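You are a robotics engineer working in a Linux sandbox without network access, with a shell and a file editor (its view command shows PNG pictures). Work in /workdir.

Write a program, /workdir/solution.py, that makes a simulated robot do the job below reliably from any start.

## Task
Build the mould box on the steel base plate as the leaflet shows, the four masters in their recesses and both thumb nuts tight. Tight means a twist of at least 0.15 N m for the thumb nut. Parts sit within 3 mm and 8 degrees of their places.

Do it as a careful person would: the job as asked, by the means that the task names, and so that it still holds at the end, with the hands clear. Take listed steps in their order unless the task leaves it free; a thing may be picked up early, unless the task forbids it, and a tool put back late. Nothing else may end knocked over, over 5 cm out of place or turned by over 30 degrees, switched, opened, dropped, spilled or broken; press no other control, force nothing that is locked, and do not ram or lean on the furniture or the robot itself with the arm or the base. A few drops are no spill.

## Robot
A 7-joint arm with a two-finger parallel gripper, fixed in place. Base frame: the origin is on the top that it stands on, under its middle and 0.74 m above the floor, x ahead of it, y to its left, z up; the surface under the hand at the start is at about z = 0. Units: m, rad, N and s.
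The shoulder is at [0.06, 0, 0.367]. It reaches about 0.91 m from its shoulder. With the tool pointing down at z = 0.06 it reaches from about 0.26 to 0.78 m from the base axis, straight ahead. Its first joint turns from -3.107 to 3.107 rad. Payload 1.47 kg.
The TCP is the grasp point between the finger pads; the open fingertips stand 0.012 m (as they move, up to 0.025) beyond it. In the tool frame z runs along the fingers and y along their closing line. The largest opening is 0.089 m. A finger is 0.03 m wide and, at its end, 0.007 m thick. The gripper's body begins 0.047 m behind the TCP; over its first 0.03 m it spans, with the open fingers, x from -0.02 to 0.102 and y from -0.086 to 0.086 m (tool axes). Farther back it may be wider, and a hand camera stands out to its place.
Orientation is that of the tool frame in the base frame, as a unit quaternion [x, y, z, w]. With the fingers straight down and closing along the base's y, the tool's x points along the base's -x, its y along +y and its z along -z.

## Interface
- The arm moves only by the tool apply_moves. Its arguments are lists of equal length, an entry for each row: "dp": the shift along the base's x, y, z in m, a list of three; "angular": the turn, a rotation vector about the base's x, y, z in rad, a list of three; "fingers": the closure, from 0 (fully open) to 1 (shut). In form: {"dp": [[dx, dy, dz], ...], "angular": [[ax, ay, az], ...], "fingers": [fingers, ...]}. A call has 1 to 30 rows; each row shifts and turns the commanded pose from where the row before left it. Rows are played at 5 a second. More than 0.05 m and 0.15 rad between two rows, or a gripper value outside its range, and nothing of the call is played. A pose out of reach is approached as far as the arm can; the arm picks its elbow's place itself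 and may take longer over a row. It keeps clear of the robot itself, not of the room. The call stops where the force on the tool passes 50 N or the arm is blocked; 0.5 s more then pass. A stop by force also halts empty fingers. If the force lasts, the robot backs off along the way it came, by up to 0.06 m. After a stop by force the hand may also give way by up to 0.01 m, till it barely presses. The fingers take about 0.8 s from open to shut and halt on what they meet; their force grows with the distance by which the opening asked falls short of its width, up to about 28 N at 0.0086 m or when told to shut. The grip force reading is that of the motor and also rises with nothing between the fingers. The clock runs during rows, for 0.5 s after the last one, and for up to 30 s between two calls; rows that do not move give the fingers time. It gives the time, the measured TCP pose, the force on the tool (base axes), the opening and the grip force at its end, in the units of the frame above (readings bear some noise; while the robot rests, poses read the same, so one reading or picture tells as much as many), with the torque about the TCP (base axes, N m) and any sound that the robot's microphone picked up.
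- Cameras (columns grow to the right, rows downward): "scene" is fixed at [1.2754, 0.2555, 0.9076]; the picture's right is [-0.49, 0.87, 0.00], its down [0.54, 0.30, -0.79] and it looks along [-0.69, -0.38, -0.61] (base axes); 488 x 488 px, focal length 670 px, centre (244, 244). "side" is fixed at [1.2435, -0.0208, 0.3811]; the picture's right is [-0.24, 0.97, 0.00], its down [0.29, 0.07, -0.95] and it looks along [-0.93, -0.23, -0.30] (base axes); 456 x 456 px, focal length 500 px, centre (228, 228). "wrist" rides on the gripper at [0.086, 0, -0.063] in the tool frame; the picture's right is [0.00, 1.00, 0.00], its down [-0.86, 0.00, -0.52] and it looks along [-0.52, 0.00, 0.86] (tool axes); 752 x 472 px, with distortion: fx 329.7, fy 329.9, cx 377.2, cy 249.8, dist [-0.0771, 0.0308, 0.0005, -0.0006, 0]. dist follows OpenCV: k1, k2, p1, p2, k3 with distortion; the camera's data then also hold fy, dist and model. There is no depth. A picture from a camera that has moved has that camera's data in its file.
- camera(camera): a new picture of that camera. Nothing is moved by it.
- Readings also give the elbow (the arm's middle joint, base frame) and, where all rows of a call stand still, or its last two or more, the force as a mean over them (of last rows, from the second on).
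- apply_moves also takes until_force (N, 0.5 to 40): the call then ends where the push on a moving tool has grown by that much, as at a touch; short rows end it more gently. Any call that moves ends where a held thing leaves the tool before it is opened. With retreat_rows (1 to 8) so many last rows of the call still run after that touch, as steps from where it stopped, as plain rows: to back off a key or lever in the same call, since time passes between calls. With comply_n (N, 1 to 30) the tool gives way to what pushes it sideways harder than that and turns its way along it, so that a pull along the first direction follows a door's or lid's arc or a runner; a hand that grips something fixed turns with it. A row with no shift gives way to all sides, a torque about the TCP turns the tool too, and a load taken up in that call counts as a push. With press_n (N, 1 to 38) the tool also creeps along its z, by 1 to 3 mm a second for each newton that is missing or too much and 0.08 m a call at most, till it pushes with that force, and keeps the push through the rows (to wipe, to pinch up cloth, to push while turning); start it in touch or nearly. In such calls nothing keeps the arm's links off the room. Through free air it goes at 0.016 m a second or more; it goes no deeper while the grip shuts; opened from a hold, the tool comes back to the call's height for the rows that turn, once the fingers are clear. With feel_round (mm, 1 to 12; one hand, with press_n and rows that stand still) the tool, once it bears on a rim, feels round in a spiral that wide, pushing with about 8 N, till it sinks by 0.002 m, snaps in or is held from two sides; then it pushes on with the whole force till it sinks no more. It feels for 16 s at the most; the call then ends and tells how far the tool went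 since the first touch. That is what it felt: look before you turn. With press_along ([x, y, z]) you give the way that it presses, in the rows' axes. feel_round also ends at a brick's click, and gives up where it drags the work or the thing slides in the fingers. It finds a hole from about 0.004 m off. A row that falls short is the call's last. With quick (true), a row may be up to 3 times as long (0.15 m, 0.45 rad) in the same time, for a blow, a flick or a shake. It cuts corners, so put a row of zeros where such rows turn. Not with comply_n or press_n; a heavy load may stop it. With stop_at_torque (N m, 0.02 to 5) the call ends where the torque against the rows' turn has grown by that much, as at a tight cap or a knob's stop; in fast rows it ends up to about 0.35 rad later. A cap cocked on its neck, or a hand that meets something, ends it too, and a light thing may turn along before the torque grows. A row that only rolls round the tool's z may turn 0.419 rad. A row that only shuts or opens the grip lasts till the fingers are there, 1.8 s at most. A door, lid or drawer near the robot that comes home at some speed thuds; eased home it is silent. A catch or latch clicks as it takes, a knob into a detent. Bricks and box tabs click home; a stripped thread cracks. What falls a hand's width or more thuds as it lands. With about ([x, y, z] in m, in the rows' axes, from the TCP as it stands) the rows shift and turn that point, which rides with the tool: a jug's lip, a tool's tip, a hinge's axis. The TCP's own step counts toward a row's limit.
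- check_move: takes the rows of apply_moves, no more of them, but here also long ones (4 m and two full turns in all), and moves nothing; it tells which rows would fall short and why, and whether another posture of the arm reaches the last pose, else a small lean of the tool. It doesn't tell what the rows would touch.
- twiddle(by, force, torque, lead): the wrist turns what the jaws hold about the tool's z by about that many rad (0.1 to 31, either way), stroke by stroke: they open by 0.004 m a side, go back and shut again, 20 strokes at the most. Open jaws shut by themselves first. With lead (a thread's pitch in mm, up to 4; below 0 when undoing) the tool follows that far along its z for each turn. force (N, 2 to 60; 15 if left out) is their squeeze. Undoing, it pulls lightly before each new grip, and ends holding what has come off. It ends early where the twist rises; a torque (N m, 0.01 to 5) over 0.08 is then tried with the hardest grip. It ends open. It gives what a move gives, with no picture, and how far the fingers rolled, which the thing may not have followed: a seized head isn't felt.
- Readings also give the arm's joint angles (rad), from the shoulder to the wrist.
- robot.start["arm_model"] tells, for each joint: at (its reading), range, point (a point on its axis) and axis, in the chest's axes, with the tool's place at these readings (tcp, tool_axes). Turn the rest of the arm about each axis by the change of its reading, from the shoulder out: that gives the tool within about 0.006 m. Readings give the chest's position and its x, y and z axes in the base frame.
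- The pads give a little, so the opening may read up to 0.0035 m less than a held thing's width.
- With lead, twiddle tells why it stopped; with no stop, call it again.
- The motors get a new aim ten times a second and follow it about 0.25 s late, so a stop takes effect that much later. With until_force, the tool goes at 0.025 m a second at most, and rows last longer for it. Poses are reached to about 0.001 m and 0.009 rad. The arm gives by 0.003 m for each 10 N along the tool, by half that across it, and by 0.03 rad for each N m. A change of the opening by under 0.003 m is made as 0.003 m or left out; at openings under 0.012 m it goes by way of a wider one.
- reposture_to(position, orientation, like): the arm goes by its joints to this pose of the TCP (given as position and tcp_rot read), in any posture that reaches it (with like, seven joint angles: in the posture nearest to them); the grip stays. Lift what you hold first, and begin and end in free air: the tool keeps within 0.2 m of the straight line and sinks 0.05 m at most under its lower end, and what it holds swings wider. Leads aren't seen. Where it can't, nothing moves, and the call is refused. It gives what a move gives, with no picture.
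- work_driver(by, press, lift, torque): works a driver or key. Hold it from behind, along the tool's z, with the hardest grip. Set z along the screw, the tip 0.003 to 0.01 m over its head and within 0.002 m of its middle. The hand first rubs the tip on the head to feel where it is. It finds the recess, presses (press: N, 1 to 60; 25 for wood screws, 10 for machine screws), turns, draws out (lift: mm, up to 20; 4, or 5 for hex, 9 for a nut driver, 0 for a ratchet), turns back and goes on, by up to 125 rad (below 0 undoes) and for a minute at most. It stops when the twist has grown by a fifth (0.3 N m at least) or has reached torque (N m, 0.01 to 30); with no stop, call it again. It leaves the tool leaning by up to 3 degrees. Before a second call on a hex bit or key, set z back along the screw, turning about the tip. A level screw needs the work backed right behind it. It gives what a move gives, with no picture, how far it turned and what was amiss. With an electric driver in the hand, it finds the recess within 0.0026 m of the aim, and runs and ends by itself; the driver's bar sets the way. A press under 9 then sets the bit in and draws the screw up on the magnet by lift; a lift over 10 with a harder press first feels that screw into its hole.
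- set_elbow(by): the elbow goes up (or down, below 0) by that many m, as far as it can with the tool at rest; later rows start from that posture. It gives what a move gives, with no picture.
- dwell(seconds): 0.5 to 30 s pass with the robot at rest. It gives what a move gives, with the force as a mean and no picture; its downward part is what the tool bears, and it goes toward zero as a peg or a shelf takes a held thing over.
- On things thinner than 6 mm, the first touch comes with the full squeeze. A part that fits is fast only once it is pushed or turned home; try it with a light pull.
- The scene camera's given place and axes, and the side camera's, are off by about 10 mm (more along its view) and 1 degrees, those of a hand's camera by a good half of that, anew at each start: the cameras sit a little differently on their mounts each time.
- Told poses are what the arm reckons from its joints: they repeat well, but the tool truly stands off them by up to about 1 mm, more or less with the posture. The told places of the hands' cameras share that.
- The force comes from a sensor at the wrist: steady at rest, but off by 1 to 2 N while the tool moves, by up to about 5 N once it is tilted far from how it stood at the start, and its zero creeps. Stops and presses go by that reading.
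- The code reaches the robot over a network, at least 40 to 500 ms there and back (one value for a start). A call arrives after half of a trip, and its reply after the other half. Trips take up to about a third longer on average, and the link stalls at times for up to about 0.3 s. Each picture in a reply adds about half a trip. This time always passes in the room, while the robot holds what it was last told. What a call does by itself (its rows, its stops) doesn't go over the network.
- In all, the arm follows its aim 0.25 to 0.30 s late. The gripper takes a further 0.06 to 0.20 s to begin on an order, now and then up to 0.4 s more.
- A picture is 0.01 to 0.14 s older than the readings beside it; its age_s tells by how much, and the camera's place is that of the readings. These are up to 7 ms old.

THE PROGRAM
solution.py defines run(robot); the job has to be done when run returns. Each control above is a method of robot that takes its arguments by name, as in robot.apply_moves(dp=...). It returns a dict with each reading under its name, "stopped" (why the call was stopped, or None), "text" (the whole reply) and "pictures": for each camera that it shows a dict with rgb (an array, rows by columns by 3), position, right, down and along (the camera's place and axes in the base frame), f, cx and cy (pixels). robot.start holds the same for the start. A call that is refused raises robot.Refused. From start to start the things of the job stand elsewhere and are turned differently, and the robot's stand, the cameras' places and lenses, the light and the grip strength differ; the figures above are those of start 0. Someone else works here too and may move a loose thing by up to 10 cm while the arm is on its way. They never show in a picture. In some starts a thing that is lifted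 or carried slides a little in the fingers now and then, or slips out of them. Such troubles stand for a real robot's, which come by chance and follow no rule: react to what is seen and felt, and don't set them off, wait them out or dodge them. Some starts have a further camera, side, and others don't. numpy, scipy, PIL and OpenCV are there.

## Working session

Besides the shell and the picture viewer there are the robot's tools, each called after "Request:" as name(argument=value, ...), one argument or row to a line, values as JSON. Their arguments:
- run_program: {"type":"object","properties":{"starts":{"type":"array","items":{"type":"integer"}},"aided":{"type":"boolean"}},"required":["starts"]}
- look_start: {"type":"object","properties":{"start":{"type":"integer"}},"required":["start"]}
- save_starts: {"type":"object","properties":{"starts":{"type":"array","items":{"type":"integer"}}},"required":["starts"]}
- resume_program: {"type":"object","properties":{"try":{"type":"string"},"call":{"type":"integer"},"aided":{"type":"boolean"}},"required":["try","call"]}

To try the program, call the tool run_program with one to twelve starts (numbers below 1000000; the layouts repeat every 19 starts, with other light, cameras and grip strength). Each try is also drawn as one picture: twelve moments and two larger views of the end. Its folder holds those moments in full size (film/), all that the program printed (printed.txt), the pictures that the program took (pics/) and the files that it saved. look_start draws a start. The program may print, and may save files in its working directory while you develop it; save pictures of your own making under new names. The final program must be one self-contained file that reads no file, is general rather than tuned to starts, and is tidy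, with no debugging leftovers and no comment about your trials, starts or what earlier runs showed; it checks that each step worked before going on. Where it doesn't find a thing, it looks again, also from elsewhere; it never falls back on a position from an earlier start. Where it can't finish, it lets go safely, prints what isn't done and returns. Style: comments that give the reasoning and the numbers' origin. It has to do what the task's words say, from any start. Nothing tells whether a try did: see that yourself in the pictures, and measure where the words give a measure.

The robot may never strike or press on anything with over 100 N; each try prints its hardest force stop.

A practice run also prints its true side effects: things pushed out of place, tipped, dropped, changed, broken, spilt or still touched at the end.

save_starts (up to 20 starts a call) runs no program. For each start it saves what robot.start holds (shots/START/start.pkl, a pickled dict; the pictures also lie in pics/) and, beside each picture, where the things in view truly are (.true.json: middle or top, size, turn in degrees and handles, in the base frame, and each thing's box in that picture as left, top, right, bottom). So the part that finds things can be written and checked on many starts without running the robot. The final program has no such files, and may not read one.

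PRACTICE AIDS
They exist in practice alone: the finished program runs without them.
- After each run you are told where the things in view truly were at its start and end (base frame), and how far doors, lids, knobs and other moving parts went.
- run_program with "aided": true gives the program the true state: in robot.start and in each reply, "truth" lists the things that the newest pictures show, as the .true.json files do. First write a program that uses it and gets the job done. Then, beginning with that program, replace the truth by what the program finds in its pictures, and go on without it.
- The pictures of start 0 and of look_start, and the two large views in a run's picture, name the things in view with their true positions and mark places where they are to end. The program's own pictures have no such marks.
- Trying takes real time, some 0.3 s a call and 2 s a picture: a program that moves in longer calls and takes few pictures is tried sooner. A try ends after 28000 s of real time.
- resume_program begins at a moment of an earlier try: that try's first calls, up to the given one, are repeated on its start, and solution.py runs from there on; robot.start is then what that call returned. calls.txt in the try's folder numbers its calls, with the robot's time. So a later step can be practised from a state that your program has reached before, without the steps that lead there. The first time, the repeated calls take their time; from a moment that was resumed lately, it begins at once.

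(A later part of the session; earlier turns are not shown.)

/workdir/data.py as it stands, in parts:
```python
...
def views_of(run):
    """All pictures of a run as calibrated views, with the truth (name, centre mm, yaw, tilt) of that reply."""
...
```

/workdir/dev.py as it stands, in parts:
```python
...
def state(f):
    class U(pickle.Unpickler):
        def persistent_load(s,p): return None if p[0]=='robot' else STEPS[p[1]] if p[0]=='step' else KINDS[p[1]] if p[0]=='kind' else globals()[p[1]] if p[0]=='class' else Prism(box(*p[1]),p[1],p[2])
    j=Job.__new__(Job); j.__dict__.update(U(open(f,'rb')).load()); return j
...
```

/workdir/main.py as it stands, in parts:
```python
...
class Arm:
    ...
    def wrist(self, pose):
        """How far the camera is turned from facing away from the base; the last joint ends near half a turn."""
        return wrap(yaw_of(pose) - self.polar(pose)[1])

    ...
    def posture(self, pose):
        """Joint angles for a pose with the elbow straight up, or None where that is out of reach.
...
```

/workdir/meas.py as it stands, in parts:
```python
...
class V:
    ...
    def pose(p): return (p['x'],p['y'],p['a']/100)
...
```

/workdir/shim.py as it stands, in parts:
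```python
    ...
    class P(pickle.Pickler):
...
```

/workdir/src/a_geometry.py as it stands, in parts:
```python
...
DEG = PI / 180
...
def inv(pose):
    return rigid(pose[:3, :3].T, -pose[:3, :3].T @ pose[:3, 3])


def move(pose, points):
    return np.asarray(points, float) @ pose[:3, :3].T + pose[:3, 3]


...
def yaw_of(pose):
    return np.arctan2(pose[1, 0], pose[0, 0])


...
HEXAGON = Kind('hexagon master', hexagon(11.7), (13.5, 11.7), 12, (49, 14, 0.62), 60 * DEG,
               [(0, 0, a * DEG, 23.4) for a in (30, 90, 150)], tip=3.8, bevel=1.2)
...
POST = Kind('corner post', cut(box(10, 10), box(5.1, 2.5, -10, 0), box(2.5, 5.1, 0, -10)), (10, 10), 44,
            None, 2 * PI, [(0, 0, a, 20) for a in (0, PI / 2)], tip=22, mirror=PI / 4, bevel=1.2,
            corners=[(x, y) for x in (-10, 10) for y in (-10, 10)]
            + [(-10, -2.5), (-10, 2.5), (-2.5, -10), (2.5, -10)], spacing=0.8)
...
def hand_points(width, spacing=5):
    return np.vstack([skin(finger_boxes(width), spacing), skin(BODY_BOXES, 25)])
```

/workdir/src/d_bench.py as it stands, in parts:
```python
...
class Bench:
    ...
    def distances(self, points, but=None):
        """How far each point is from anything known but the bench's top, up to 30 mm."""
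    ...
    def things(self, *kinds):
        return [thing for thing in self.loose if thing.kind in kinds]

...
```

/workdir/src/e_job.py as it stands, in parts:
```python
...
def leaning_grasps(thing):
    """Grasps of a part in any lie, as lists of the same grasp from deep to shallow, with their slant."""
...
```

Request:
run_program(
  starts=[25,26,27,28,29,30],
  aided=true,
)

```text
start 25: the program ran to its end; ended at 1171 s after 526 calls; force stops 0; side effects: none; picture: runs/018_start25/film.png
truly, at the start (base frame, m): ring master middle [0.457, -0.138, 0.006], turned 73.0 degrees; hexagon master middle [0.676, -0.135, 0.006], turned -63.0 degrees; teardrop master middle [0.327, -0.055, 0.006], turned 17.0 degrees; heart master middle [0.488, -0.031, 0.006], turned 164.0 degrees; corner post middle [0.432, -0.41, 0.022], turned 158.0 degrees; corner post middle [0.481, -0.4, 0.022], turned 169.0 degrees; corner post middle [0.44, -0.074, 0.022], turned 173.0 degrees; corner post middle [0.28, -0.336, 0.022], turned -9.0 degrees; long wall middle [0.284, -0.234, 0.024], turned 171.0 degrees; long wall middle [0.28, -0.263, 0.024], turned 171.0 degrees; short wall middle [0.294, -0.174, 0.024], turned 171.0 degrees; short wall middle [0.289, -0.204, 0.024], turned 171.0 degrees; clamp frame middle [0.677, -0.301, 0.004], turned -90.0 degrees; thumb nut middle [0.374, -0.083, 0.008], turned 76.0 degrees; thumb nut middle [0.59, -0.392, 0.008], turned -113.0 degrees; mould box leaflet middle [0.452, -0.543, 0.133], turned -179.0 degrees
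truly, at the end (base frame, m): ring master middle [0.498, -0.292, 0.019], turned 14.0 degrees; hexagon master middle [0.45, -0.292, 0.019], turned -60.0 degrees; teardrop master middle [0.497, -0.258, 0.019], turned -90.0 degrees; heart master middle [0.451, -0.26, 0.021], turned 1.0 degrees; corner post middle [0.477, -0.373, 0.01], turned -22.0 degrees; corner post middle [0.417, -0.318, 0.03], turned -180.0 degrees; corner post middle [0.531, -0.232, 0.03], turned 90.0 degrees; corner post middle [0.531, -0.318, 0.03], turned -90.0 degrees; long wall middle [0.284, -0.234, 0.024], turned 171.0 degrees; long wall middle [0.28, -0.263, 0.024], turned 171.0 degrees; short wall middle [0.294, -0.174, 0.024], turned 171.0 degrees; short wall middle [0.289, -0.204, 0.024], turned 171.0 degrees; clamp frame middle [0.677, -0.301, 0.004], turned -90.0 degrees; thumb nut middle [0.374, -0.083, 0.008], turned 76.0 degrees; thumb nut middle [0.59, -0.392, 0.008], turned -113.0 degrees; mould box leaflet middle [0.452, -0.543, 0.133], turned -179.0 degrees
Trying again: dropped for practice.
Trying again: dropped for practice.
Trying again: dropped for practice.
Trying again: dropped for practice.
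Not done: the corner post was not found
real 1291 cpu 165

start 26: the program ran to its end; ended at 480 s after 252 calls; force stops 0; side effects: none; picture: runs/018_start26/film.png
truly, at the start (base frame, m): ring master middle [0.461, -0.077, 0.006], turned 57.0 degrees; hexagon master middle [0.426, -0.345, 0.006], turned 29.0 degrees; teardrop master middle [0.68, -0.041, 0.006], turned 35.0 degrees; heart master middle [0.402, 0.04, 0.006], turned -142.0 degrees; corner post middle [0.423, -0.126, 0.022], turned -115.0 degrees; corner post middle [0.378, -0.322, 0.022], turned -160.0 degrees; corner post middle [0.266, -0.38, 0.022], turned -140.0 degrees; corner post middle [0.319, -0.296, 0.022], turned -146.0 degrees; long wall middle [0.309, -0.2, 0.024], turned 180.0 degrees; long wall middle [0.309, -0.23, 0.024], turned 180.0 degrees; short wall middle [0.309, -0.14, 0.024], turned 180.0 degrees; short wall middle [0.309, -0.17, 0.024], turned 180.0 degrees; clamp frame middle [0.699, -0.213, 0.004], turned -88.0 degrees; thumb nut middle [0.82, -0.131, 0.008], turned 156.0 degrees; thumb nut middle [0.509, 0.026, 0.008], turned 82.0 degrees; wall rack middle [0.309, -0.185, 0.008], turned 180.0 degrees
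truly, at the end (base frame, m): ring master middle [0.461, -0.077, 0.006], turned 57.0 degrees; hexagon master middle [0.402, -0.316, 0.006], turned 43.0 degrees; teardrop master middle [0.68, -0.041, 0.006], turned 35.0 degrees; heart master middle [0.402, 0.04, 0.006], turned -142.0 degrees; corner post middle [0.423, -0.126, 0.022], turned -115.0 degrees; corner post middle [0.378, -0.322, 0.022], turned -160.0 degrees; corner post middle [0.266, -0.38, 0.022], turned -140.0 degrees; corner post middle [0.319, -0.296, 0.022], turned -146.0 degrees; long wall middle [0.309, -0.2, 0.024], turned 180.0 degrees; long wall middle [0.309, -0.23, 0.024], turned 180.0 degrees; short wall middle [0.309, -0.14, 0.024], turned 180.0 degrees; short wall middle [0.309, -0.17, 0.024], turned 180.0 degrees; clamp frame middle [0.699, -0.213, 0.004], turned -88.0 degrees; thumb nut middle [0.82, -0.131, 0.008], turned 156.0 degrees; thumb nut middle [0.509, 0.026, 0.008], turned 82.0 degrees; moulding base plate middle [0.524, -0.225, 0.033], turned 180.0 degrees
Trying again: dropped for practice.
Trying again: the hexagon master cannot be reached.
Trying again: the hexagon master cannot be reached.
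Trying again: the hexagon master cannot be reached.
Trying again: the hexagon master cannot be reached.
Trying again: the hexagon master cannot be reached.
Trying again: the hexagon master cannot be reached.
Trying again: the hexagon master cannot be reached.
real 539 cpu 76

start 27: the program ran to its end; ended at 227 s after 115 calls; force stops 0; side effects: mb hexagon is still touched; picture: runs/018_start27/film.png
truly, at the start (base frame, m): ring master middle [0.549, -0.069, 0.006], turned -121.0 degrees; hexagon master middle [0.723, -0.058, 0.006], turned 37.0 degrees; teardrop master middle [0.379, -0.376, 0.006], turned -38.0 degrees; heart master middle [0.714, -0.183, 0.006], turned -79.0 degrees; corner post middle [0.445, -0.336, 0.022], turned -13.0 degrees; corner post middle [0.306, -0.113, 0.022], turned -123.0 degrees; corner post middle [0.462, -0.385, 0.022], turned 71.0 degrees; corner post middle [0.536, -0.393, 0.022], turned 64.0 degrees; long wall middle [0.361, -0.261, 0.024], turned 176.0 degrees; long wall middle [0.359, -0.291, 0.024], turned 176.0 degrees; short wall middle [0.365, -0.201, 0.024], turned 176.0 degrees; short wall middle [0.363, -0.231, 0.024], turned 176.0 degrees; clamp frame middle [0.789, -0.309, 0.004], turned -91.0 degrees; thumb nut middle [0.585, -0.177, 0.008], turned -125.0 degrees; thumb nut middle [0.642, -0.088, 0.008], turned -4.0 degrees; wall rack middle [0.362, -0.246, 0.008], turned 176.0 degrees
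truly, at the end (base frame, m): ring master middle [0.549, -0.069, 0.006], turned -121.0 degrees; hexagon master middle [0.691, -0.164, 0.031], turned -121.0 degrees; teardrop master middle [0.379, -0.376, 0.006], turned -38.0 degrees; heart master middle [0.714, -0.183, 0.006], turned -79.0 degrees; corner post middle [0.445, -0.336, 0.022], turned -13.0 degrees; corner post middle [0.306, -0.113, 0.022], turned -123.0 degrees; corner post middle [0.462, -0.385, 0.022], turned 71.0 degrees; corner post middle [0.536, -0.393, 0.022], turned 64.0 degrees; long wall middle [0.361, -0.261, 0.024], turned 176.0 degrees; long wall middle [0.359, -0.291, 0.024], turned 176.0 degrees; short wall middle [0.365, -0.201, 0.024], turned 176.0 degrees; short wall middle [0.363, -0.231, 0.024], turned 176.0 degrees; clamp frame middle [0.789, -0.309, 0.004], turned -91.0 degrees; thumb nut middle [0.585, -0.177, 0.008], turned -125.0 degrees; thumb nut middle [0.642, -0.088, 0.008], turned -4.0 degrees; moulding base plate middle [0.574, -0.275, 0.033], turned 180.0 degrees
Trying again: dropped for practice.
Trying again: there is no room to put the hexagon master down.
Trying again: there is no room to put the hexagon master down.
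Trying again: there is no room to put the hexagon master down.
Trying again: there is no room to put the hexagon master down.
Trying again: there is no room to put the hexagon master down.
Trying again: there is no room to put the hexagon master down.
Trying again: there is no room to put the hexagon master down.
real 318 cpu 97

start 28: the program ran to its end; ended at 998 s after 493 calls; force stops 0; side effects: none; picture: runs/018_start28/film.png
truly, at the start (base frame, m): ring master middle [0.551, -0.357, 0.006], turned -96.0 degrees; hexagon master middle [0.416, -0.027, 0.006], turned 2.0 degrees; teardrop master middle [0.371, -0.127, 0.006], turned -140.0 degrees; heart master middle [0.336, 0.058, 0.006], turned 34.0 degrees; corner post middle [0.46, -0.325, 0.022], turned -175.0 degrees; corner post middle [0.339, -0.346, 0.022], turned 14.0 degrees; corner post middle [0.328, 0.001, 0.022], turned -116.0 degrees; corner post middle [0.391, -0.353, 0.022], turned -112.0 degrees; long wall middle [0.266, -0.258, 0.024], turned 160.0 degrees; long wall middle [0.256, -0.286, 0.024], turned 160.0 degrees; short wall middle [0.287, -0.202, 0.024], turned 160.0 degrees; short wall middle [0.276, -0.23, 0.024], turned 160.0 degrees; clamp frame middle [0.651, -0.191, 0.004], turned -93.0 degrees; thumb nut middle [0.631, -0.003, 0.008], turned -150.0 degrees; thumb nut middle [0.684, 0.013, 0.008], turned 94.0 degrees
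truly, at the end (base frame, m): ring master middle [0.497, -0.242, 0.019], turned 115.0 degrees; hexagon master middle [0.45, -0.242, 0.019], turned 0.0 degrees; teardrop master middle [0.497, -0.208, 0.019], turned -91.0 degrees; heart master middle [0.45, -0.208, 0.019], turned -4.0 degrees; corner post middle [0.555, -0.305, 0.01], turned 70.0 degrees; corner post middle [0.531, -0.268, 0.03], turned -90.0 degrees; corner post middle [0.417, -0.268, 0.03], turned -180.0 degrees; corner post middle [0.429, -0.372, 0.01], turned 97.0 degrees; long wall middle [0.266, -0.258, 0.024], turned 160.0 degrees; long wall middle [0.256, -0.286, 0.024], turned 160.0 degrees; short wall middle [0.287, -0.202, 0.024], turned 160.0 degrees; short wall middle [0.276, -0.23, 0.024], turned 160.0 degrees; clamp frame middle [0.651, -0.191, 0.004], turned -93.0 degrees; thumb nut middle [0.631, -0.003, 0.008], turned -150.0 degrees; thumb nut middle [0.684, 0.013, 0.008], turned 94.0 degrees; moulding base plate middle [0.474, -0.225, 0.033], turned -180.0 degrees
Trying again: dropped for practice.
Trying again: dropped for practice.
Trying again: the part slipped out of the fingers.
Trying again: dropped for practice.
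Trying again: dropped for practice.
Not done: the corner post was not found
real 1108 cpu 143

start 29: the program ran to its end; ended at 1357 s after 684 calls; force stops 0; side effects: none; picture: runs/018_start29/film.png
truly, at the start (base frame, m): ring master middle [0.539, -0.427, 0.006], turned 14.0 degrees; hexagon master middle [0.272, -0.112, 0.006], turned -31.0 degrees; teardrop master middle [0.566, -0.106, 0.006], turned 10.0 degrees; heart master middle [0.364, -0.114, 0.006], turned 110.0 degrees; corner post middle [0.406, -0.459, 0.022], turned -36.0 degrees; corner post middle [0.237, -0.425, 0.022], turned -4.0 degrees; corner post middle [0.331, -0.427, 0.022], turned 124.0 degrees; corner post middle [0.407, -0.195, 0.022], turned -101.0 degrees; long wall middle [0.255, -0.341, 0.024], turned 176.0 degrees; long wall middle [0.253, -0.371, 0.024], turned 176.0 degrees; short wall middle [0.259, -0.281, 0.024], turned 176.0 degrees; short wall middle [0.257, -0.311, 0.024], turned 176.0 degrees; clamp frame middle [0.658, -0.321, 0.004], turned -81.0 degrees; thumb nut middle [0.49, -0.133, 0.008], turned -177.0 degrees; thumb nut middle [0.653, -0.101, 0.008], turned 65.0 degrees; heart brooch middle [0.083, -0.336, 0.006], turned -168.0 degrees
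truly, at the end (base frame, m): ring master middle [0.498, -0.342, 0.019], turned -76.0 degrees; hexagon master middle [0.451, -0.342, 0.019], turned 0.0 degrees; teardrop master middle [0.497, -0.308, 0.019], turned -91.0 degrees; heart master middle [0.45, -0.308, 0.019], turned -180.0 degrees; corner post middle [0.435, -0.465, 0.01], turned 80.0 degrees; corner post middle [0.417, -0.368, 0.03], turned 180.0 degrees; corner post middle [0.531, -0.368, 0.03], turned -90.0 degrees; corner post middle [0.531, -0.282, 0.03], turned 1.0 degrees; long wall middle [0.255, -0.341, 0.024], turned 176.0 degrees; long wall middle [0.253, -0.371, 0.024], turned 176.0 degrees; short wall middle [0.259, -0.281, 0.024], turned 176.0 degrees; short wall middle [0.257, -0.311, 0.024], turned 176.0 degrees; clamp frame middle [0.658, -0.321, 0.004], turned -81.0 degrees; thumb nut middle [0.49, -0.133, 0.008], turned -177.0 degrees; thumb nut middle [0.653, -0.101, 0.008], turned 65.0 degrees; moulding base plate middle [0.474, -0.325, 0.033], turned 180.0 degrees
Trying again: dropped for practice.
Trying again: the teardrop master is not where it was seen.
Trying again: dropped for practice.
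Trying again: dropped for practice.
Trying again: dropped for practice.
Trying again: the corner post cannot be reached.
Trying again: the corner post cannot be reached.
Trying again: the corner post cannot be reached.
real 1414 cpu 126

start 30: the program ran to its end; ended at 1049 s after 523 calls; force stops 0; side effects: none; picture: runs/018_start30/film.png
truly, at the start (base frame, m): ring master middle [0.418, 0.021, 0.006], turned 17.0 degrees; hexagon master middle [0.639, -0.072, 0.006], turned 45.0 degrees; teardrop master middle [0.555, -0.34, 0.006], turned 113.0 degrees; heart master middle [0.316, -0.332, 0.006], turned 139.0 degrees; corner post middle [0.386, -0.306, 0.022], turned 56.0 degrees; corner post middle [0.461, -0.09, 0.022], turned 162.0 degrees; corner post middle [0.451, -0.027, 0.022], turned 96.0 degrees; corner post middle [0.475, -0.322, 0.022], turned -142.0 degrees; long wall middle [0.33, -0.175, 0.024], turned -152.0 degrees; long wall middle [0.344, -0.202, 0.024], turned -152.0 degrees; short wall middle [0.301, -0.122, 0.024], turned -152.0 degrees; short wall middle [0.316, -0.149, 0.024], turned -152.0 degrees; clamp frame middle [0.724, -0.245, 0.004], turned -96.0 degrees; thumb nut middle [0.692, 0.024, 0.008], turned 92.0 degrees; thumb nut middle [0.837, -0.052, 0.008], turned 60.0 degrees; wall rack middle [0.323, -0.162, 0.008], turned -152.0 degrees
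truly, at the end (base frame, m): ring master middle [0.548, -0.243, 0.019], turned -43.0 degrees; hexagon master middle [0.5, -0.242, 0.019], turned 0.0 degrees; teardrop master middle [0.547, -0.208, 0.019], turned -90.0 degrees; heart master middle [0.501, -0.208, 0.019], turned 180.0 degrees; corner post middle [0.581, -0.268, 0.03], turned -90.0 degrees; corner post middle [0.474, -0.062, 0.01], turned 18.0 degrees; corner post middle [0.581, -0.182, 0.03], turned 0.0 degrees; corner post middle [0.467, -0.268, 0.03], turned -180.0 degrees; long wall middle [0.33, -0.175, 0.024], turned -152.0 degrees; long wall middle [0.344, -0.202, 0.024], turned -152.0 degrees; short wall middle [0.301, -0.122, 0.024], turned -152.0 degrees; short wall middle [0.316, -0.149, 0.024], turned -152.0 degrees; clamp frame middle [0.724, -0.245, 0.004], turned -96.0 degrees; thumb nut middle [0.692, 0.024, 0.008], turned 92.0 degrees; thumb nut middle [0.837, -0.052, 0.008], turned 60.0 degrees; moulding base plate middle [0.524, -0.225, 0.033], turned 180.0 degrees
Trying again: dropped for practice.
Trying again: dropped for practice.
Trying again: dropped for practice.
Trying again: dropped for practice.
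Not done: the corner post was not found
real 1212 cpu 167
```

```bash
cd /workdir; f(){ grep -v "^ plate\|sits\|lower\|held\|calib\|mount" runs/018_start$1/debug.txt | sed -n '/DROP/,$p' | cut -c1-130 | uniq | head -${2:-70}; }; f 25 100; echo ------; f 26 12; echo -----; f 27 14
```

```text
DROP hexagon master [ -1. -17. -25.]
Trying again: dropped for practice.
  hexagon master 1.86@656,-132,6/0 0.81@786,-235,6/0
hexagon master: cost 3.44 t 209
  near: met 0.93 moved [-0.   0.2 -0. ] -1.1
  grip 23.2 of 23.4 stop None err [ 0.   0.  -0.3] F [-0.1, -0.4, -0.1]
  feel short 0.5 off [-1.8  1.4] t 11.8 F [0.0, -0.5, 0.6]
teardrop master: cost 4.15 t 259
  near: met 0.88 moved [ 0.2 -0.8  0. ] 0.2
  grip 20.8 of 21 stop None err [-0.5  0.2 -0.3] F [-0.3, -0.5, -0.2]
  feel short 0.6 off [-1.3  1.4] t 9.8 F [0.4, 0.0, 0.7]
heart master: cost 3.97 t 309
  near: met 0.84 moved [-0.2 -0.1 -0. ] -0.5
  grip 25.2 of 25 stop None err [ 0.2 -0.1  0.1] F [-0.4, -0.6, 0.2]
DROP heart master [  3.   8. -19.]
Trying again: dropped for practice.
  corner post 1.85@441,-74,22/0 0.61@438,-93,22/0
  heart master 1.33@601,-168,6/0 0.76@438,-65,6/0
  heart master 1.51@595,-168,12/90 1.48@595,-168,12/90
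  heart master 0.99@591,-169,6/0 0.33@580,-195,6/0
  heart master 1.46@595,-170,10/89 1.46@595,-168,13/90
heart master: cost inf t 394
  awkward 8.0 of 114
  near: met 0.54 moved [-0.2 -0.3  0.5] 0.2
  grip 23.6 of 22 stop None err [ 0.4 -0.1  1.1] F [-0.5, -0.6, 1.6]
  put down at [ 600. -166.    6.] tilt 43 tool 56
  down 2.6
  heart master 1.84@602,-164,6/0
heart master: cost 2.96 t 465
  near: met 0.78 moved [-0.2  0.1 -0. ] 0.0
  grip 25.2 of 25 stop None err [ 0.1 -0.3  0.2] F [-0.8, -0.2, -0.2]
ring master: cost 3.52 t 499
  near: met 0.87 moved [ 0.1 -0.2 -0. ] 0.0
  grip 24.8 of 25 stop None err [ 0.2 -0.3  0.1] F [-0.8, -0.6, 0.2]
corner post: cost 2.10 t 534
  near: met 0.90 moved [ 0.1  0.1 -0. ] -0.7
  grip 19.9 of 20 stop None err [-0.   0.   0.2] F [-1.0, -0.4, -0.6]
DROP corner post [  0. -10.  26.]
Trying again: dropped for practice.
  corner post 0.61@338,-215,22/0 0.61@374,-132,22/0
  thumb nut 1.73@375,-83,8/0 0.61@394,-140,7/0
  corner post 1.69@383,-133,10/90 1.66@383,-133,10/90
  corner post 0.48@388,-127,22/0 0.46@369,-137,22/0
  corner post 1.36@383,-133,11/90 1.35@383,-133,11/90
corner post: cost 2.53 t 628
  near: met 0.91 moved [ 0.2  0.3 -0. ] 0.4
  grip 19.9 of 20 stop None err [-0.2  0.2 -0.2] F [-1.2, -0.8, -0.5]
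  feel short -0.7 off [-1.2 -1.4] t 3.3 F [-1.1, -1.5, -0.4]
corner post: cost 2.28 t 671
  near: met 0.95 moved [ 0.  -0.4 -0. ] 0.1
  grip 19.9 of 20 stop None err [-0.  -0.1 -0.5] F [-0.9, -0.6, -0.6]
  feel short -0.2 off [-2.3  0.2] t 7.3 F [-1.2, -1.1, 0.5]
corner post: cost 3.36 t 712
  near: met 0.90 moved [ 0.2  0.1 -0. ] 0.4
  grip 19.9 of 20 stop None err [-0.1 -0.1 -0.2] F [-1.3, -0.6, -0.3]
DROP corner post [-17.   3.  20.]
Trying again: dropped for practice.
  corner post 0.66@319,-283,22/0 0.64@480,-354,22/0
  corner post 1.58@477,-373,10/90 1.57@477,-373,10/90
  corner post 0.63@478,-363,22/0 0.51@439,-332,22/0
  corner post 1.33@531,-318,30/0 1.33@531,-318,30/0
corner post: cost inf t 803
  awkward 4.6 of 232
  near: met 0.90 moved [-0.  -0.1  0.1] -0.1
  grip 19.9 of 20 stop None err [ 0.1 -0.1  0.1] F [-1.0, -0.8, -0.6]
  put down at [ 392. -153.    1.] tilt 8 tool 56
  down 0.7
  corner post 1.88@392,-154,22/0
  thumb nut 1.71@375,-83,8/0
  corner post 1.03@248,-259,26/71 1.00@241,-263,15/69
corner post: cost 0.81 t 874
  near: met 0.94 moved [-0.3  0.1 -0. ] -0.3
  grip 19.9 of 20 stop None err [-0.1 -0.1  0.1] F [-1.1, -0.6, -0.6]
  feel short 0.2 off [-1.  -0.7] t 3.0 F [-1.7, -0.4, 0.9]
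  corner post 0.97@475,-377,22/0
  corner post 1.59@477,-373,10/90 1.58@477,-373,10/90
  corner post 0.63@480,-359,22/0 0.48@439,-333,22/0
  corner post 0.41@480,-359,22/0 0.37@482,-387,22/0
  corner post 0.66@114,-382,22/0
  corner post 1.42@477,-373,10/90 1.42@477,-373,10/90
  corner post 0.62@480,-359,22/0 0.49@440,-332,22/0
  corner post 0.39@480,-359,22/0 0.35@482,-387,22/0
Not done: the corner post was not found
------
DROP hexagon master [ 14. -12. -22.]
Trying again: dropped for practice.
  corner post 1.80@378,-321,22/0 0.72@365,-329,22/0
  hexagon master 1.83@402,-316,6/0 0.75@371,-324,6/0
hexagon master: cost inf t 198
  awkward inf of 252
Trying again: the hexagon master cannot be reached.
  corner post 1.77@378,-321,22/0 0.71@360,-328,22/0
  hexagon master 1.77@402,-316,6/0
hexagon master: cost inf t 225
  awkward inf of 252
Trying again: the hexagon master cannot be reached.
-----
DROP hexagon master [24. 24. 15.]
Trying again: dropped for practice.
  corner post 0.54@638,-198,22/0 0.45@710,-177,22/0
  hexagon master 1.22@641,-86,6/0 1.12@689,-167,6/0
  thumb nut 1.74@642,-88,8/0 0.94@694,-160,8/0
  hexagon master 1.83@691,-163,12/88 1.83@691,-163,12/88
  corner post 0.49@723,-180,22/0 0.45@705,-166,22/0
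  hexagon master 1.04@690,-162,6/0 0.32@668,-156,6/0
  hexagon master 1.78@690,-163,11/88 1.78@690,-163,11/88
hexagon master: cost inf t 209
  awkward 9.1 of 116
  near: met 0.71 moved [-0.3 -0.5  0.3] -1.7
  grip 11.7 of 12 stop None err [ 0.6 -0.3 -0. ] F [-0.1, 0.0, -0.3]
Trying again: there is no room to put the hexagon master down.
```

```bash
cd /workdir; grep -A7 "heart master: cost 2.96" runs/018_start25/debug.txt | cut -c1-150; f(){ grep -v "^ plate\|sits\|lower\|held\|calib\|mount" runs/018_start$1/debug.txt | sed -n '/DROP corner/,$p' | cut -c1-110 | uniq | tail -${2:-70}; }; echo; f 29 8; echo; f 30 22; echo; f 28 26; python3 - <<'E'
import pickle
for st in (25,28):
    s,l=pickle.load(open(f'runs/018_start{st}/log.pkl','rb'))
    last=None
    for i,(n,kw,r) in enumerate(l):
        if isinstance(r,dict):
            for t in r.get('truth') or []:
                if t['name']=='heart master':
                    k=(tuple(t['centre']),t['yaw'],t.get('tilt'))
                    if k!=last: print(st,i,k)
                    last=k
E
```

```text
heart master: cost 2.96 t 465
  near: met 0.78 moved [-0.2  0.1 -0. ] 0.0
  grip 25.2 of 25 stop None err [ 0.1 -0.3  0.2] F [-0.8, -0.2, -0.2]
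  held 0.72 [-2.9 -0.1  2.3] [ 0.  -0.   0.1] plate 0.81 [-0.1  0.3  0.2] 0.0
  lower short 0.7 err [-0.2  0.4] F [-0.9, -0.3, 0.2] T [0.06, -0.13, -0.01]
 plate 0.82 [-0.3  0.2 -0. ] -0.0
  sits heart master 0.70 [-0.2  0.7 -0.1] [0.1 0.  0.2]
ring master: cost 3.52 t 499

Trying again: the corner post cannot be reached.
corner post: cost inf t 1326
  awkward inf of 232
Trying again: the corner post cannot be reached.
corner post: cost inf t 1353
  awkward inf of 232
Trying again: the corner post cannot be reached.
Not done: the same step keeps failing

  awkward 3.4 of 236
  near: met 0.84 moved [ 0.  -0.  -0.3] -0.2
  grip 20.0 of 20 stop None err [-0.8 -0.4 -0.2] F [-0.8, -0.2, -0.4]
  put down at [ 395. -105.    0.] tilt 2 tool 56
  down 0.9
  corner post 1.79@395,-105,22/0 0.73@382,-113,22/0 0.60@366,-124,22/0
  corner post 1.62@474,-62,10/90 1.59@474,-62,10/90
  corner post 0.66@465,-64,22/0 0.48@471,-81,22/0
  corner post 1.17@474,-62,11/90 1.17@474,-62,11/90
corner post: cost 1.01 t 775
  near: met 0.91 moved [-0.1  0.2 -0. ] 0.3
  grip 20.0 of 20 stop None err [-0.3  0.1 -0.7] F [-0.7, 0.1, -0.5]
  feel short -0.6 off [-1.3  0.7] t 7.1 F [-1.0, -0.6, 0.3]
  corner post 0.66@152,-140,22/0
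  corner post 1.52@474,-63,11/90 1.38@474,-63,11/90
  corner post 0.65@466,-64,22/0 0.44@482,-60,22/0
  corner post 1.19@474,-62,10/90 1.19@474,-62,10/90
  corner post 
  corner post 1.36@474,-63,10/90 1.36@474,-63,10/90
  corner post 0.65@464,-65,22/0 0.47@471,-81,22/0
  corner post 1.28@474,-62,11/90 1.28@474,-62,11/90
Not done: the corner post was not found

  grip 20.1 of 20 stop None err [-0.1 -0.  -0.2] F [0.3, 0.3, 0.2]
corner post: cost 2.45 t 573
  near: met 0.93 moved [ 0.1 -0.9 -0. ] -1.7
  grip 20.1 of 20 stop None err [0.3 0.1 0.2] F [0.0, 0.8, 0.1]
corner post: cost 2.91 t 613
  near: met 0.95 moved [ 0.5 -0.3 -0. ] -0.6
  grip 20.1 of 20 stop None err [ 0.  -0.1 -0.4] F [-0.2, 0.2, -0.2]
DROP corner post [-22.  22.  -5.]
Trying again: dropped for practice.
  corner post 0.70@524,-293,22/0
  corner post 1.54@428,-372,10/90 1.54@428,-372,10/90 1.42@428,-372,10/90
  corner post 0.65@429,-374,22/0 0.56@412,-377,22/0 0.39@437,-354,22/0
  corner post 0.83@521,-291,62/21 0.44@412,-377,22/0 0.19@448,-375,22/0
  corner post 0.86@177,-248,22/0 0.79@443,-361,22/0 0.78@424,-360,22/0
  corner post 1.40@554,-304,10/90 1.36@554,-304,10/90 1.36@554,-304,10/90
  corner post 0.63@547,-290,22/0 0.58@545,-309,22/0
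  corner post 0.35@563,-313,22/0 0.21@578,-317,22/0
  corner post 0.61@422,-381,22/0 0.49@440,-377,22/0 0.48@405,-377,22/0
  corner post 0.43@405,-378,22/0 0.20@422,-382,22/0 0.19@389,-381,22/0
  corner post 0.72@154,-329,22/0 0.66@114,-331,22/0 0.59@130,-330,22/0
  corner post 1.43@428,-371,10/90 1.42@554,-304,9/90 1.39@428,-371,10/90
  corner post 0.61@423,-381,22/0 0.52@440,-376,22/0
  corner post 0.41@406,-377,22/0 0.19@440,-376,22/0
  corner post 0.61@547,-291,22/0 0.57@545,-308,22/0 0.55@516,-294,22/0
  corner post 0.23@563,-315,22/0 0.20@564,-300,22/0 0.15@547,-291,22/0
Not done: the corner post was not found
25 0 ((0.488, -0.031, 0.006), 164.0, 0)
25 140 ((0.489, -0.031, 0.006), 164.0, 0)
25 141 ((0.489, -0.03, 0.025), 164.0, 0)
25 142 ((0.489, -0.031, 0.061), 164.0, 0)
25 143 ((0.491, -0.047, 0.07), -177.0, 9)
25 144 ((0.595, -0.168, 0.011), 92.0, 90)
25 182 ((0.595, -0.169, 0.012), 92.0, 90)
25 183 ((0.594, -0.164, 0.03), 92.0, 90)
25 184 ((0.591, -0.158, 0.073), 91.0, 80)
25 185 ((0.589, -0.163, 0.073), 91.0, 80)
25 186 ((0.6, -0.146, 0.072), -1.0, 80)
25 187 ((0.601, -0.17, 0.042), 17.0, 136)
25 188 ((0.601, -0.169, 0.019), 17.0, 136)
25 189 ((0.6, -0.169, 0.012), 17.0, 136)
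25 190 ((0.602, -0.163, 0.006), 14.0, 180)
25 216 ((0.602, -0.163, 0.025), 14.0, 180)
25 217 ((0.451, -0.258, 0.034), 0.0, 180)
25 218 ((0.451, -0.258, 0.033), -1.0, 180)
25 219 ((0.451, -0.26, 0.028), -1.0, 180)
25 220 ((0.451, -0.26, 0.022), -1.0, 180)
25 221 ((0.451, -0.26, 0.021), 1.0, 172)
28 0 ((0.336, 0.058, 0.006), 34.0, 0)
28 136 ((0.335, 0.057, 0.025), 34.0, 0)
28 137 ((0.335, 0.057, 0.061), 34.0, 0)
28 138 ((0.294, 0.17, 0.006), -15.0, 180)
28 164 ((0.294, 0.17, 0.006), -16.0, 180)
28 165 ((0.294, 0.17, 0.026), -16.0, 180)
28 166 ((0.293, 0.169, 0.06), -16.0, 180)
28 167 ((0.531, -0.008, 0.006), -65.0, 178)
28 168 ((0.531, -0.008, 0.006), -65.0, 180)
28 193 ((0.532, -0.008, 0.025), -65.0, 180)
28 194 ((0.532, -0.008, 0.06), -65.0, 180)
28 195 ((0.455, -0.211, 0.06), -97.0, 180)
28 196 ((0.451, -0.206, 0.06), -5.0, 180)
28 197 ((0.451, -0.207, 0.034), -5.0, 180)
28 199 ((0.45, -0.208, 0.026), -4.0, 180)
28 200 ((0.45, -0.208, 0.019), -4.0, 180)
```

```bash
cd /workdir; cat data.py; cat > q1.py <<'E'
exec(open('data.py').read())
ims=[]
for run in ('runs/018_start28','runs/018_start25'):
    j,V=views_of(run)
    ims+=[cv2.resize(v.picture['rgb'],None,fx=0.66,fy=0.66,interpolation=cv2.INTER_AREA) for v in V[-3:]]
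cv2.imwrite('/tmp/a.png',np.vstack([np.hstack(ims[i:i+3]) for i in (0,3)])[...,::-1])
E
python3 q1.py
```

```text
exec(open('/workdir/dev.py').read())
def callno(s): return int(s.split('call')[-1][:-4])
def views_of(run):
    """All pictures of a run as calibrated views, with the truth (name, centre mm, yaw, tilt) of that reply."""
    start,log=pickle.load(open(f'{run}/log.pkl','rb'))
    files=[f for f in sorted(glob.glob(f'{run}/pics/*_wrist.png')) if '/000_' not in f]
    states=sorted(glob.glob(f'{run}/state_*'),key=callno); j=state(states[0]); calls=[callno(s) for s in states]
    out=[];w=start['gripper_width']*1000;k=0;closure=0
    for i,(name,kw,r) in enumerate(log):
        if isinstance(r,dict):
            if 'gripper_width' in r: w=r['gripper_width']*1000
            if name=='apply_moves': closure=kw['fingers'][-1]
            if r.get('pictures'):
                p=dict(r['pictures']['wrist']); p['rgb']=cv2.imread(files[k])[...,::-1].copy(); k+=1
                v=View(p,j.arm.mount,j.arm.seat,w); v.call=i; v.w=w; v.held=closure==1 and w>2; v.truth=r.get('truth'); v.file=files[k-1]
                n=[s for s,c in zip(states,calls) if c<=i]; v.state=n[-1] if n else None
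                out.append(v)
    return j,out
```

View /tmp/a.png

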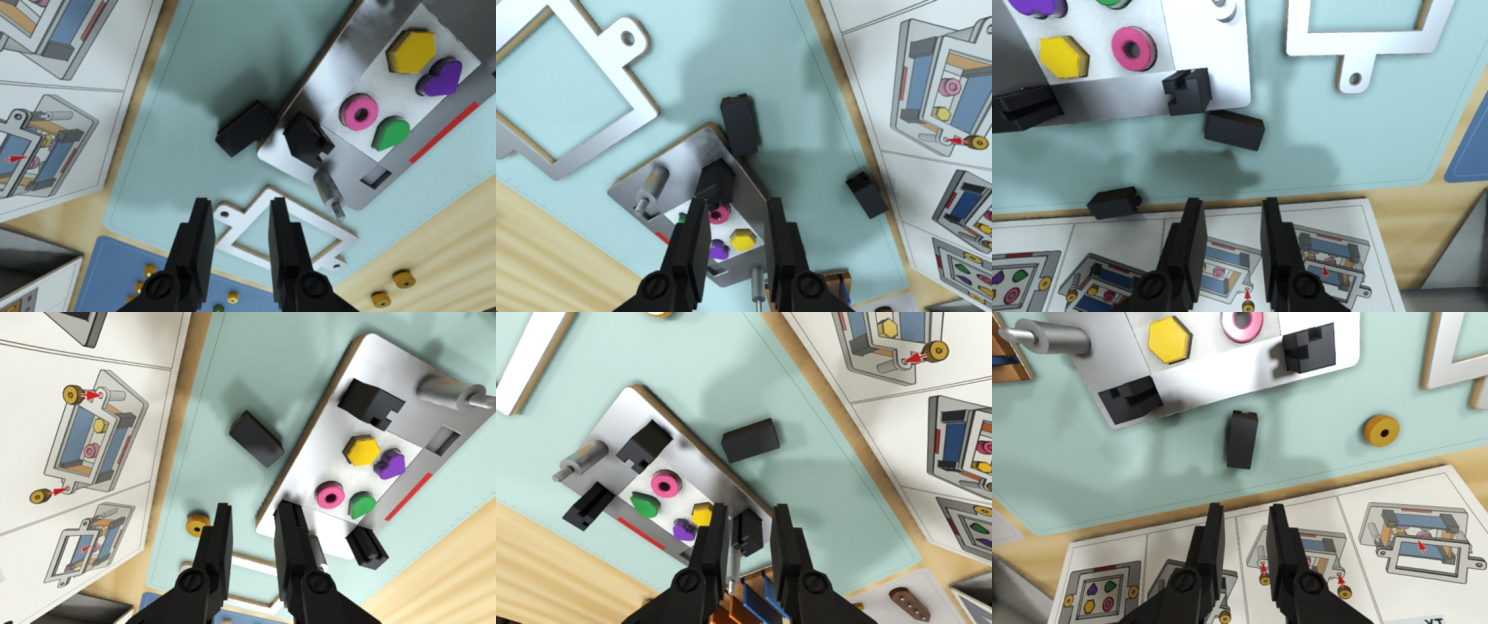

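```bash
cd /workdir; cat > q2.py <<'E'
exec(open('data.py').read())
from collections import Counter
for run,kind in (('runs/018_start26',HEXAGON),('runs/018_start29',POST)):
    j=state(sorted(glob.glob(run+'/state_*'),key=callno)[-1]); th=j.things(kind)[0]
    print(run,move(inv(j.plate),(th.pose@kind.middle)[:3,3]).round(), yaw_of(inv(j.plate)@th.pose)/DEG,(inv(j.plate)@th.pose)[:3,2].round(2))
    R=[]
    for slant,gs in leaning_grasps(th):
        for sh,g in enumerate(gs):
            tool=th.pose@g.tool; P=move(tool,hand_points(g.opening))
            if P[:,2].min()>0:
                d=j.distances(P,th); k=d.argmin()
                R.append((d[k].round(1),round(slant/DEG),sh,hand_points(g.opening)[k].round(),move(inv(j.plate),P[k]).round(),j.arm.posture(tool) is not None, round(j.arm.wrist(tool)/DEG)))
    for r in sorted(R,key=lambda r:-r[0])[:8]: print(r)
E
python3 q2.py
```

```text
runs/018_start26 [121.  91.   6.] -137.09411326761344 [0. 0. 1.]
(np.float64(-0.2), 10, 4, array([-16.,  17., -14.]), array([137., 104.,  42.]), True, 25)
(np.float64(-0.2), 10, 4, array([ 16., -17., -14.]), array([137., 104.,  42.]), True, -155)
(np.float64(-1.6), 10, 4, array([-16., -17., -14.]), array([141.,  86.,  42.]), True, 85)
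(np.float64(-1.6), 10, 4, array([ 16.,  17., -14.]), array([141.,  86.,  42.]), True, -95)
(np.float64(-1.8), 10, 1, array([-16.,  17., -14.]), array([139., 103.,  40.]), True, 25)
(np.float64(-1.8), 10, 1, array([ 16., -17., -14.]), array([139., 103.,  40.]), True, -155)
(np.float64(-1.9), 0, 0, array([-11., -17., -16.]), array([141.,  87.,  41.]), True, 85)
(np.float64(-1.9), 0, 1, array([-11., -17., -12.]), array([141.,  87.,  40.]), True, 85)
runs/018_start29 [ 39. 140.  11.] -97.19767036007198 [ 0.99 -0.13  0.  ]
(np.float64(0.3), 10, 5, array([ 42.,  68., -47.]), array([ 29., 210.,  88.]), True, 45)
(np.float64(0.3), 10, 5, array([-42., -68., -47.]), array([ 29., 210.,  88.]), True, -135)
(np.float64(-0.5), 10, 3, array([ 42.,  68., -47.]), array([ 25., 211.,  87.]), True, 45)
(np.float64(-0.5), 10, 3, array([-42., -68., -47.]), array([ 25., 211.,  87.]), True, -135)
(np.float64(-0.7), 10, 4, array([ 42.,  68., -47.]), array([ 18., 212.,  88.]), True, 44)
(np.float64(-0.7), 20, 4, array([-42.,  68., -47.]), array([110., 200.,  65.]), True, 44)
(np.float64(-0.7), 20, 5, array([-42.,  68., -47.]), array([121., 199.,  63.]), True, 45)
(np.float64(-0.7), 10, 4, array([-42., -68., -47.]), array([ 18., 212.,  88.]), True, -136)
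```

```bash
cd /workdir; cat slides.py; python3 slides.py runs/012_* runs/014_* runs/017_* 2>&1 | cut -c1-150 | head -40; grep -h "held" runs/01[78]_*/debug.txt | python3 -c "
import sys,re,numpy as np
for l in sys.stdin:
    a=re.findall(r'\[([^\]]*)\]',l); p=np.array(a[0].split(),float)
    if abs(p).max()>1.5 or float(l.split()[1])<0.5: print(l[:60])
"
```

```text
import pickle,sys,glob,numpy as np
from scipy.spatial.transform import Rotation as R
np.set_printoptions(suppress=True,linewidth=200)
for run in sys.argv[1:]:
    s,l=pickle.load(open(run+'/log.pkl','rb'))
    hold=None; n=0; out=[]
    for i,(name,kw,r) in enumerate(l):
        if not isinstance(r,dict) or 'position' not in r or not r.get('truth'): continue
        if name=='apply_moves' and kw['fingers'][0]<1: hold=None; continue
        if name=='apply_moves' and hold is None and r['gripper_width']>0.002: hold=[]; n+=1
        if hold is None: continue
        p=np.array(r['position']); rot=R.from_quat(r['tcp_rot'])
        ts=[t for t in r['truth'] if not hold or t['name']==hold[0]]
        if not ts: continue
        tip=p+rot.apply([0,0,0.025])
        t=min(ts,key=lambda t:np.linalg.norm(np.array(t['centre'])-tip)-(0.04 if 'frame' in t['name'] and r['gripper_width']<0.016 and r['gripper_width']>0.013 else 0))
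        rel=rot.inv().apply(np.array(t['centre'])-p)*1000
        if not hold: hold+= [t['name'],rel,t['tilt']]; continue
        if (np.abs(rel-hold[1]).max()>2.2 or abs(t['tilt']-hold[2])>1) and np.abs(rel-hold[1]).max()<150:
            out.append(f"  {i} {name[:5]} {t['name']} d {(rel-hold[1]).round(1)} tilt {hold[2]}->{t['tilt']} z {p[2]:.3f} {'STOP' if r.get('stopped') else ''}{' press' if 'press_n' in kw else ''}"); hold[1],hold[2]=rel,t['tilt']
    print(run,n,'holds'); print('\n'.join(out[:8]))
runs/012_start0 9 holds

runs/012_start1 15 holds

runs/012_start2 17 holds
  249 apply short wall d [0.3 0.4 2.1] tilt 0->3 z 0.114 
  338 apply clamp frame d [ 0.7  8.9 77.6] tilt 0->0 z 0.104 STOP
runs/012_start4 5 holds
  136 apply ring master d [-0.1  0.5 -0.1] tilt 0->3 z 0.044 STOP
runs/012_start5 4 holds

runs/012_start6 5 holds
  69 apply hexagon master d [ 0.  -0.8  3.2] tilt 0->0 z 0.048 
runs/012_start7 5 holds

runs/012_start8 6 holds

runs/014_start10 16 holds
  98 apply teardrop master d [-0.4 -0.6 -0.3] tilt 0->3 z 0.042 STOP press
  222 apply corner post d [-0.7 -0.5  0.4] tilt 0->2 z 0.055 STOP press
  338 apply short wall d [-0.  -0.7 -2.4] tilt 0->6 z 0.064 STOP press
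  381 apply long wall d [-0.4  0.2 -0. ] tilt 0->7 z 0.066 STOP press
runs/014_start11 15 holds

runs/014_start12 13 holds

runs/014_start13 16 holds

runs/014_start14 12 holds
  260 apply corner post d [0.3 0.2 0.1] tilt 0->2 z 0.055 STOP press
  336 apply short wall d [-0.3 -0.1 -1.1] tilt 0->11 z 0.086 STOP press
  337 apply short wall d [ 0.5 -0.   0.2] tilt 11->3 z 0.107 
  341 apply short wall d [-0.2 -0.  -2.2] tilt 3->14 z 0.082 STOP press
  342 apply short wall d [-0.3 -0.4 -0.6] tilt 14->6 z 0.106 
  346 apply short wall d [-0.5  0.7 -4.4] tilt 6->23 z 0.071 STOP press
  347 apply short wall d [ 0.7 -0.5  0.1] tilt 23->15 z 0.106 
runs/014_start15 16 holds
  90 apply teardrop master d [  6.6 -13.6  48.1] tilt 0->90 z 0.083 STOP
runs/014_start16 9 holds
  175 apply corner post d [ 1.3 -0.1  0.3] tilt 0->2 z 0.055 STOP press
  held 0.56 [-0.9  0.1  2.3] [ 0.   0.1 -0.1] plate 0.83 [-0
  held 0.56 [ 1.  -0.3 12. ] [-0.2  0.2  0.8] plate 0.71 [ 1
  held 0.72 [-2.9 -0.1  2.3] [ 0.  -0.   0.1] plate 0.81 [-0
  held 0.93 [-1.8 -0.3 -0. ] [-0.   0.   0.1] plate 0.74 [-0
```

```bash
cd /workdir; grep -B4 -A12 "held 0.56 \[ 1. " runs/01[78]_*/debug.txt | cut -c1-170; grep -B4 -A3 "held 0.93 \[-1.8" runs/01[78]_*/debug.txt | cut -c1-170
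```

```text
runs/017_start24/debug.txt-  sits corner post 0.78 [ 0.2 -0.6 -0.4] [ 0.   0.1 -0.1]
runs/017_start24/debug.txt-corner post: cost 2.44 t 348
runs/017_start24/debug.txt-  near: met 0.95 moved [ 0.6  0.  -0. ] -0.5
runs/017_start24/debug.txt-  grip 20.4 of 20 stop None err [-0.  -0.4  0.4] F [0.0, -0.1, 0.1]
runs/017_start24/debug.txt:  held 0.56 [ 1.  -0.3 12. ] [-0.2  0.2  0.8] plate 0.71 [ 1.  -0.1  0.5] 0.1
runs/017_start24/debug.txt-  lower short 7.4 err [-0.   0.7] F [-0.8, -0.1, 0.5] T [0.06, 0.05, 0.02]
runs/017_start24/debug.txt-  feel short -0.1 off [ 1.7 -0.9] t 17.7 F [-6.4, -3.8, 11.8]
runs/017_start24/debug.txt- plate 0.73 [0.7 0.2 0.7] -0.1
runs/017_start24/debug.txt-  sits corner post 0.86 [-0.1 -0.6 -0.3] [ 0.2 -0.5 -1. ]
runs/017_start24/debug.txt-corner post: cost 2.34 t 393
runs/017_start24/debug.txt-  near: met 0.90 moved [ 0.2 -0.2 -0. ] -0.4
runs/017_start24/debug.txt-  grip 19.9 of 20 stop None err [ 0.3  0.2 -0.3] F [0.1, -0.1, 0.1]
runs/017_start24/debug.txt-  held 0.78 [-0.6 -0.5  0. ] [-0.   0.   0.6] plate 0.72 [-0.1  0.2  0.3] -0.2
runs/017_start24/debug.txt-  lower short 6.6 err [-0.8 -0.2] F [-0.2, -0.2, 0.3] T [0.0, -0.01, 0.03]
runs/017_start24/debug.txt-  feel short -1.0 off [-1.2 -0.6] t 2.8 F [-0.1, 0.0, 1.4]
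runs/017_start24/debug.txt- plate 0.71 [-0.5 -0.4  0. ] -0.1
runs/017_start24/debug.txt-  sits corner post 0.90 [ 0.2  0.1 -0.4] [-0.  -0.1 -0.4]
runs/018_start30/debug.txt-  hexagon master 1.67@588,-53,6/0
runs/018_start30/debug.txt-hexagon master: cost 3.42 t 189
runs/018_start30/debug.txt-  near: met 0.76 moved [-0.4  0.5 -0. ] -0.4
runs/018_start30/debug.txt-  grip 23.2 of 23.4 stop None err [ 0.3 -0.3 -0.3] F [0.0, -0.3, 0.1]
runs/018_start30/debug.txt:  held 0.93 [-1.8 -0.3 -0. ] [-0.   0.   0.1] plate 0.74 [-0.3  0.2  0.1] 0.2
runs/018_start30/debug.txt-  lower short 1.6 err [-0.   0.1] F [0.1, 0.4, -0.3] T [0.04, 0.03, 0.01]
runs/018_start30/debug.txt-  feel short 0.3 off [-2.3  0.4] t 10.4 F [0.3, 0.2, 1.1]
runs/018_start30/debug.txt- plate 0.78 [-0.4 -0.1  0.2] 0.2
```

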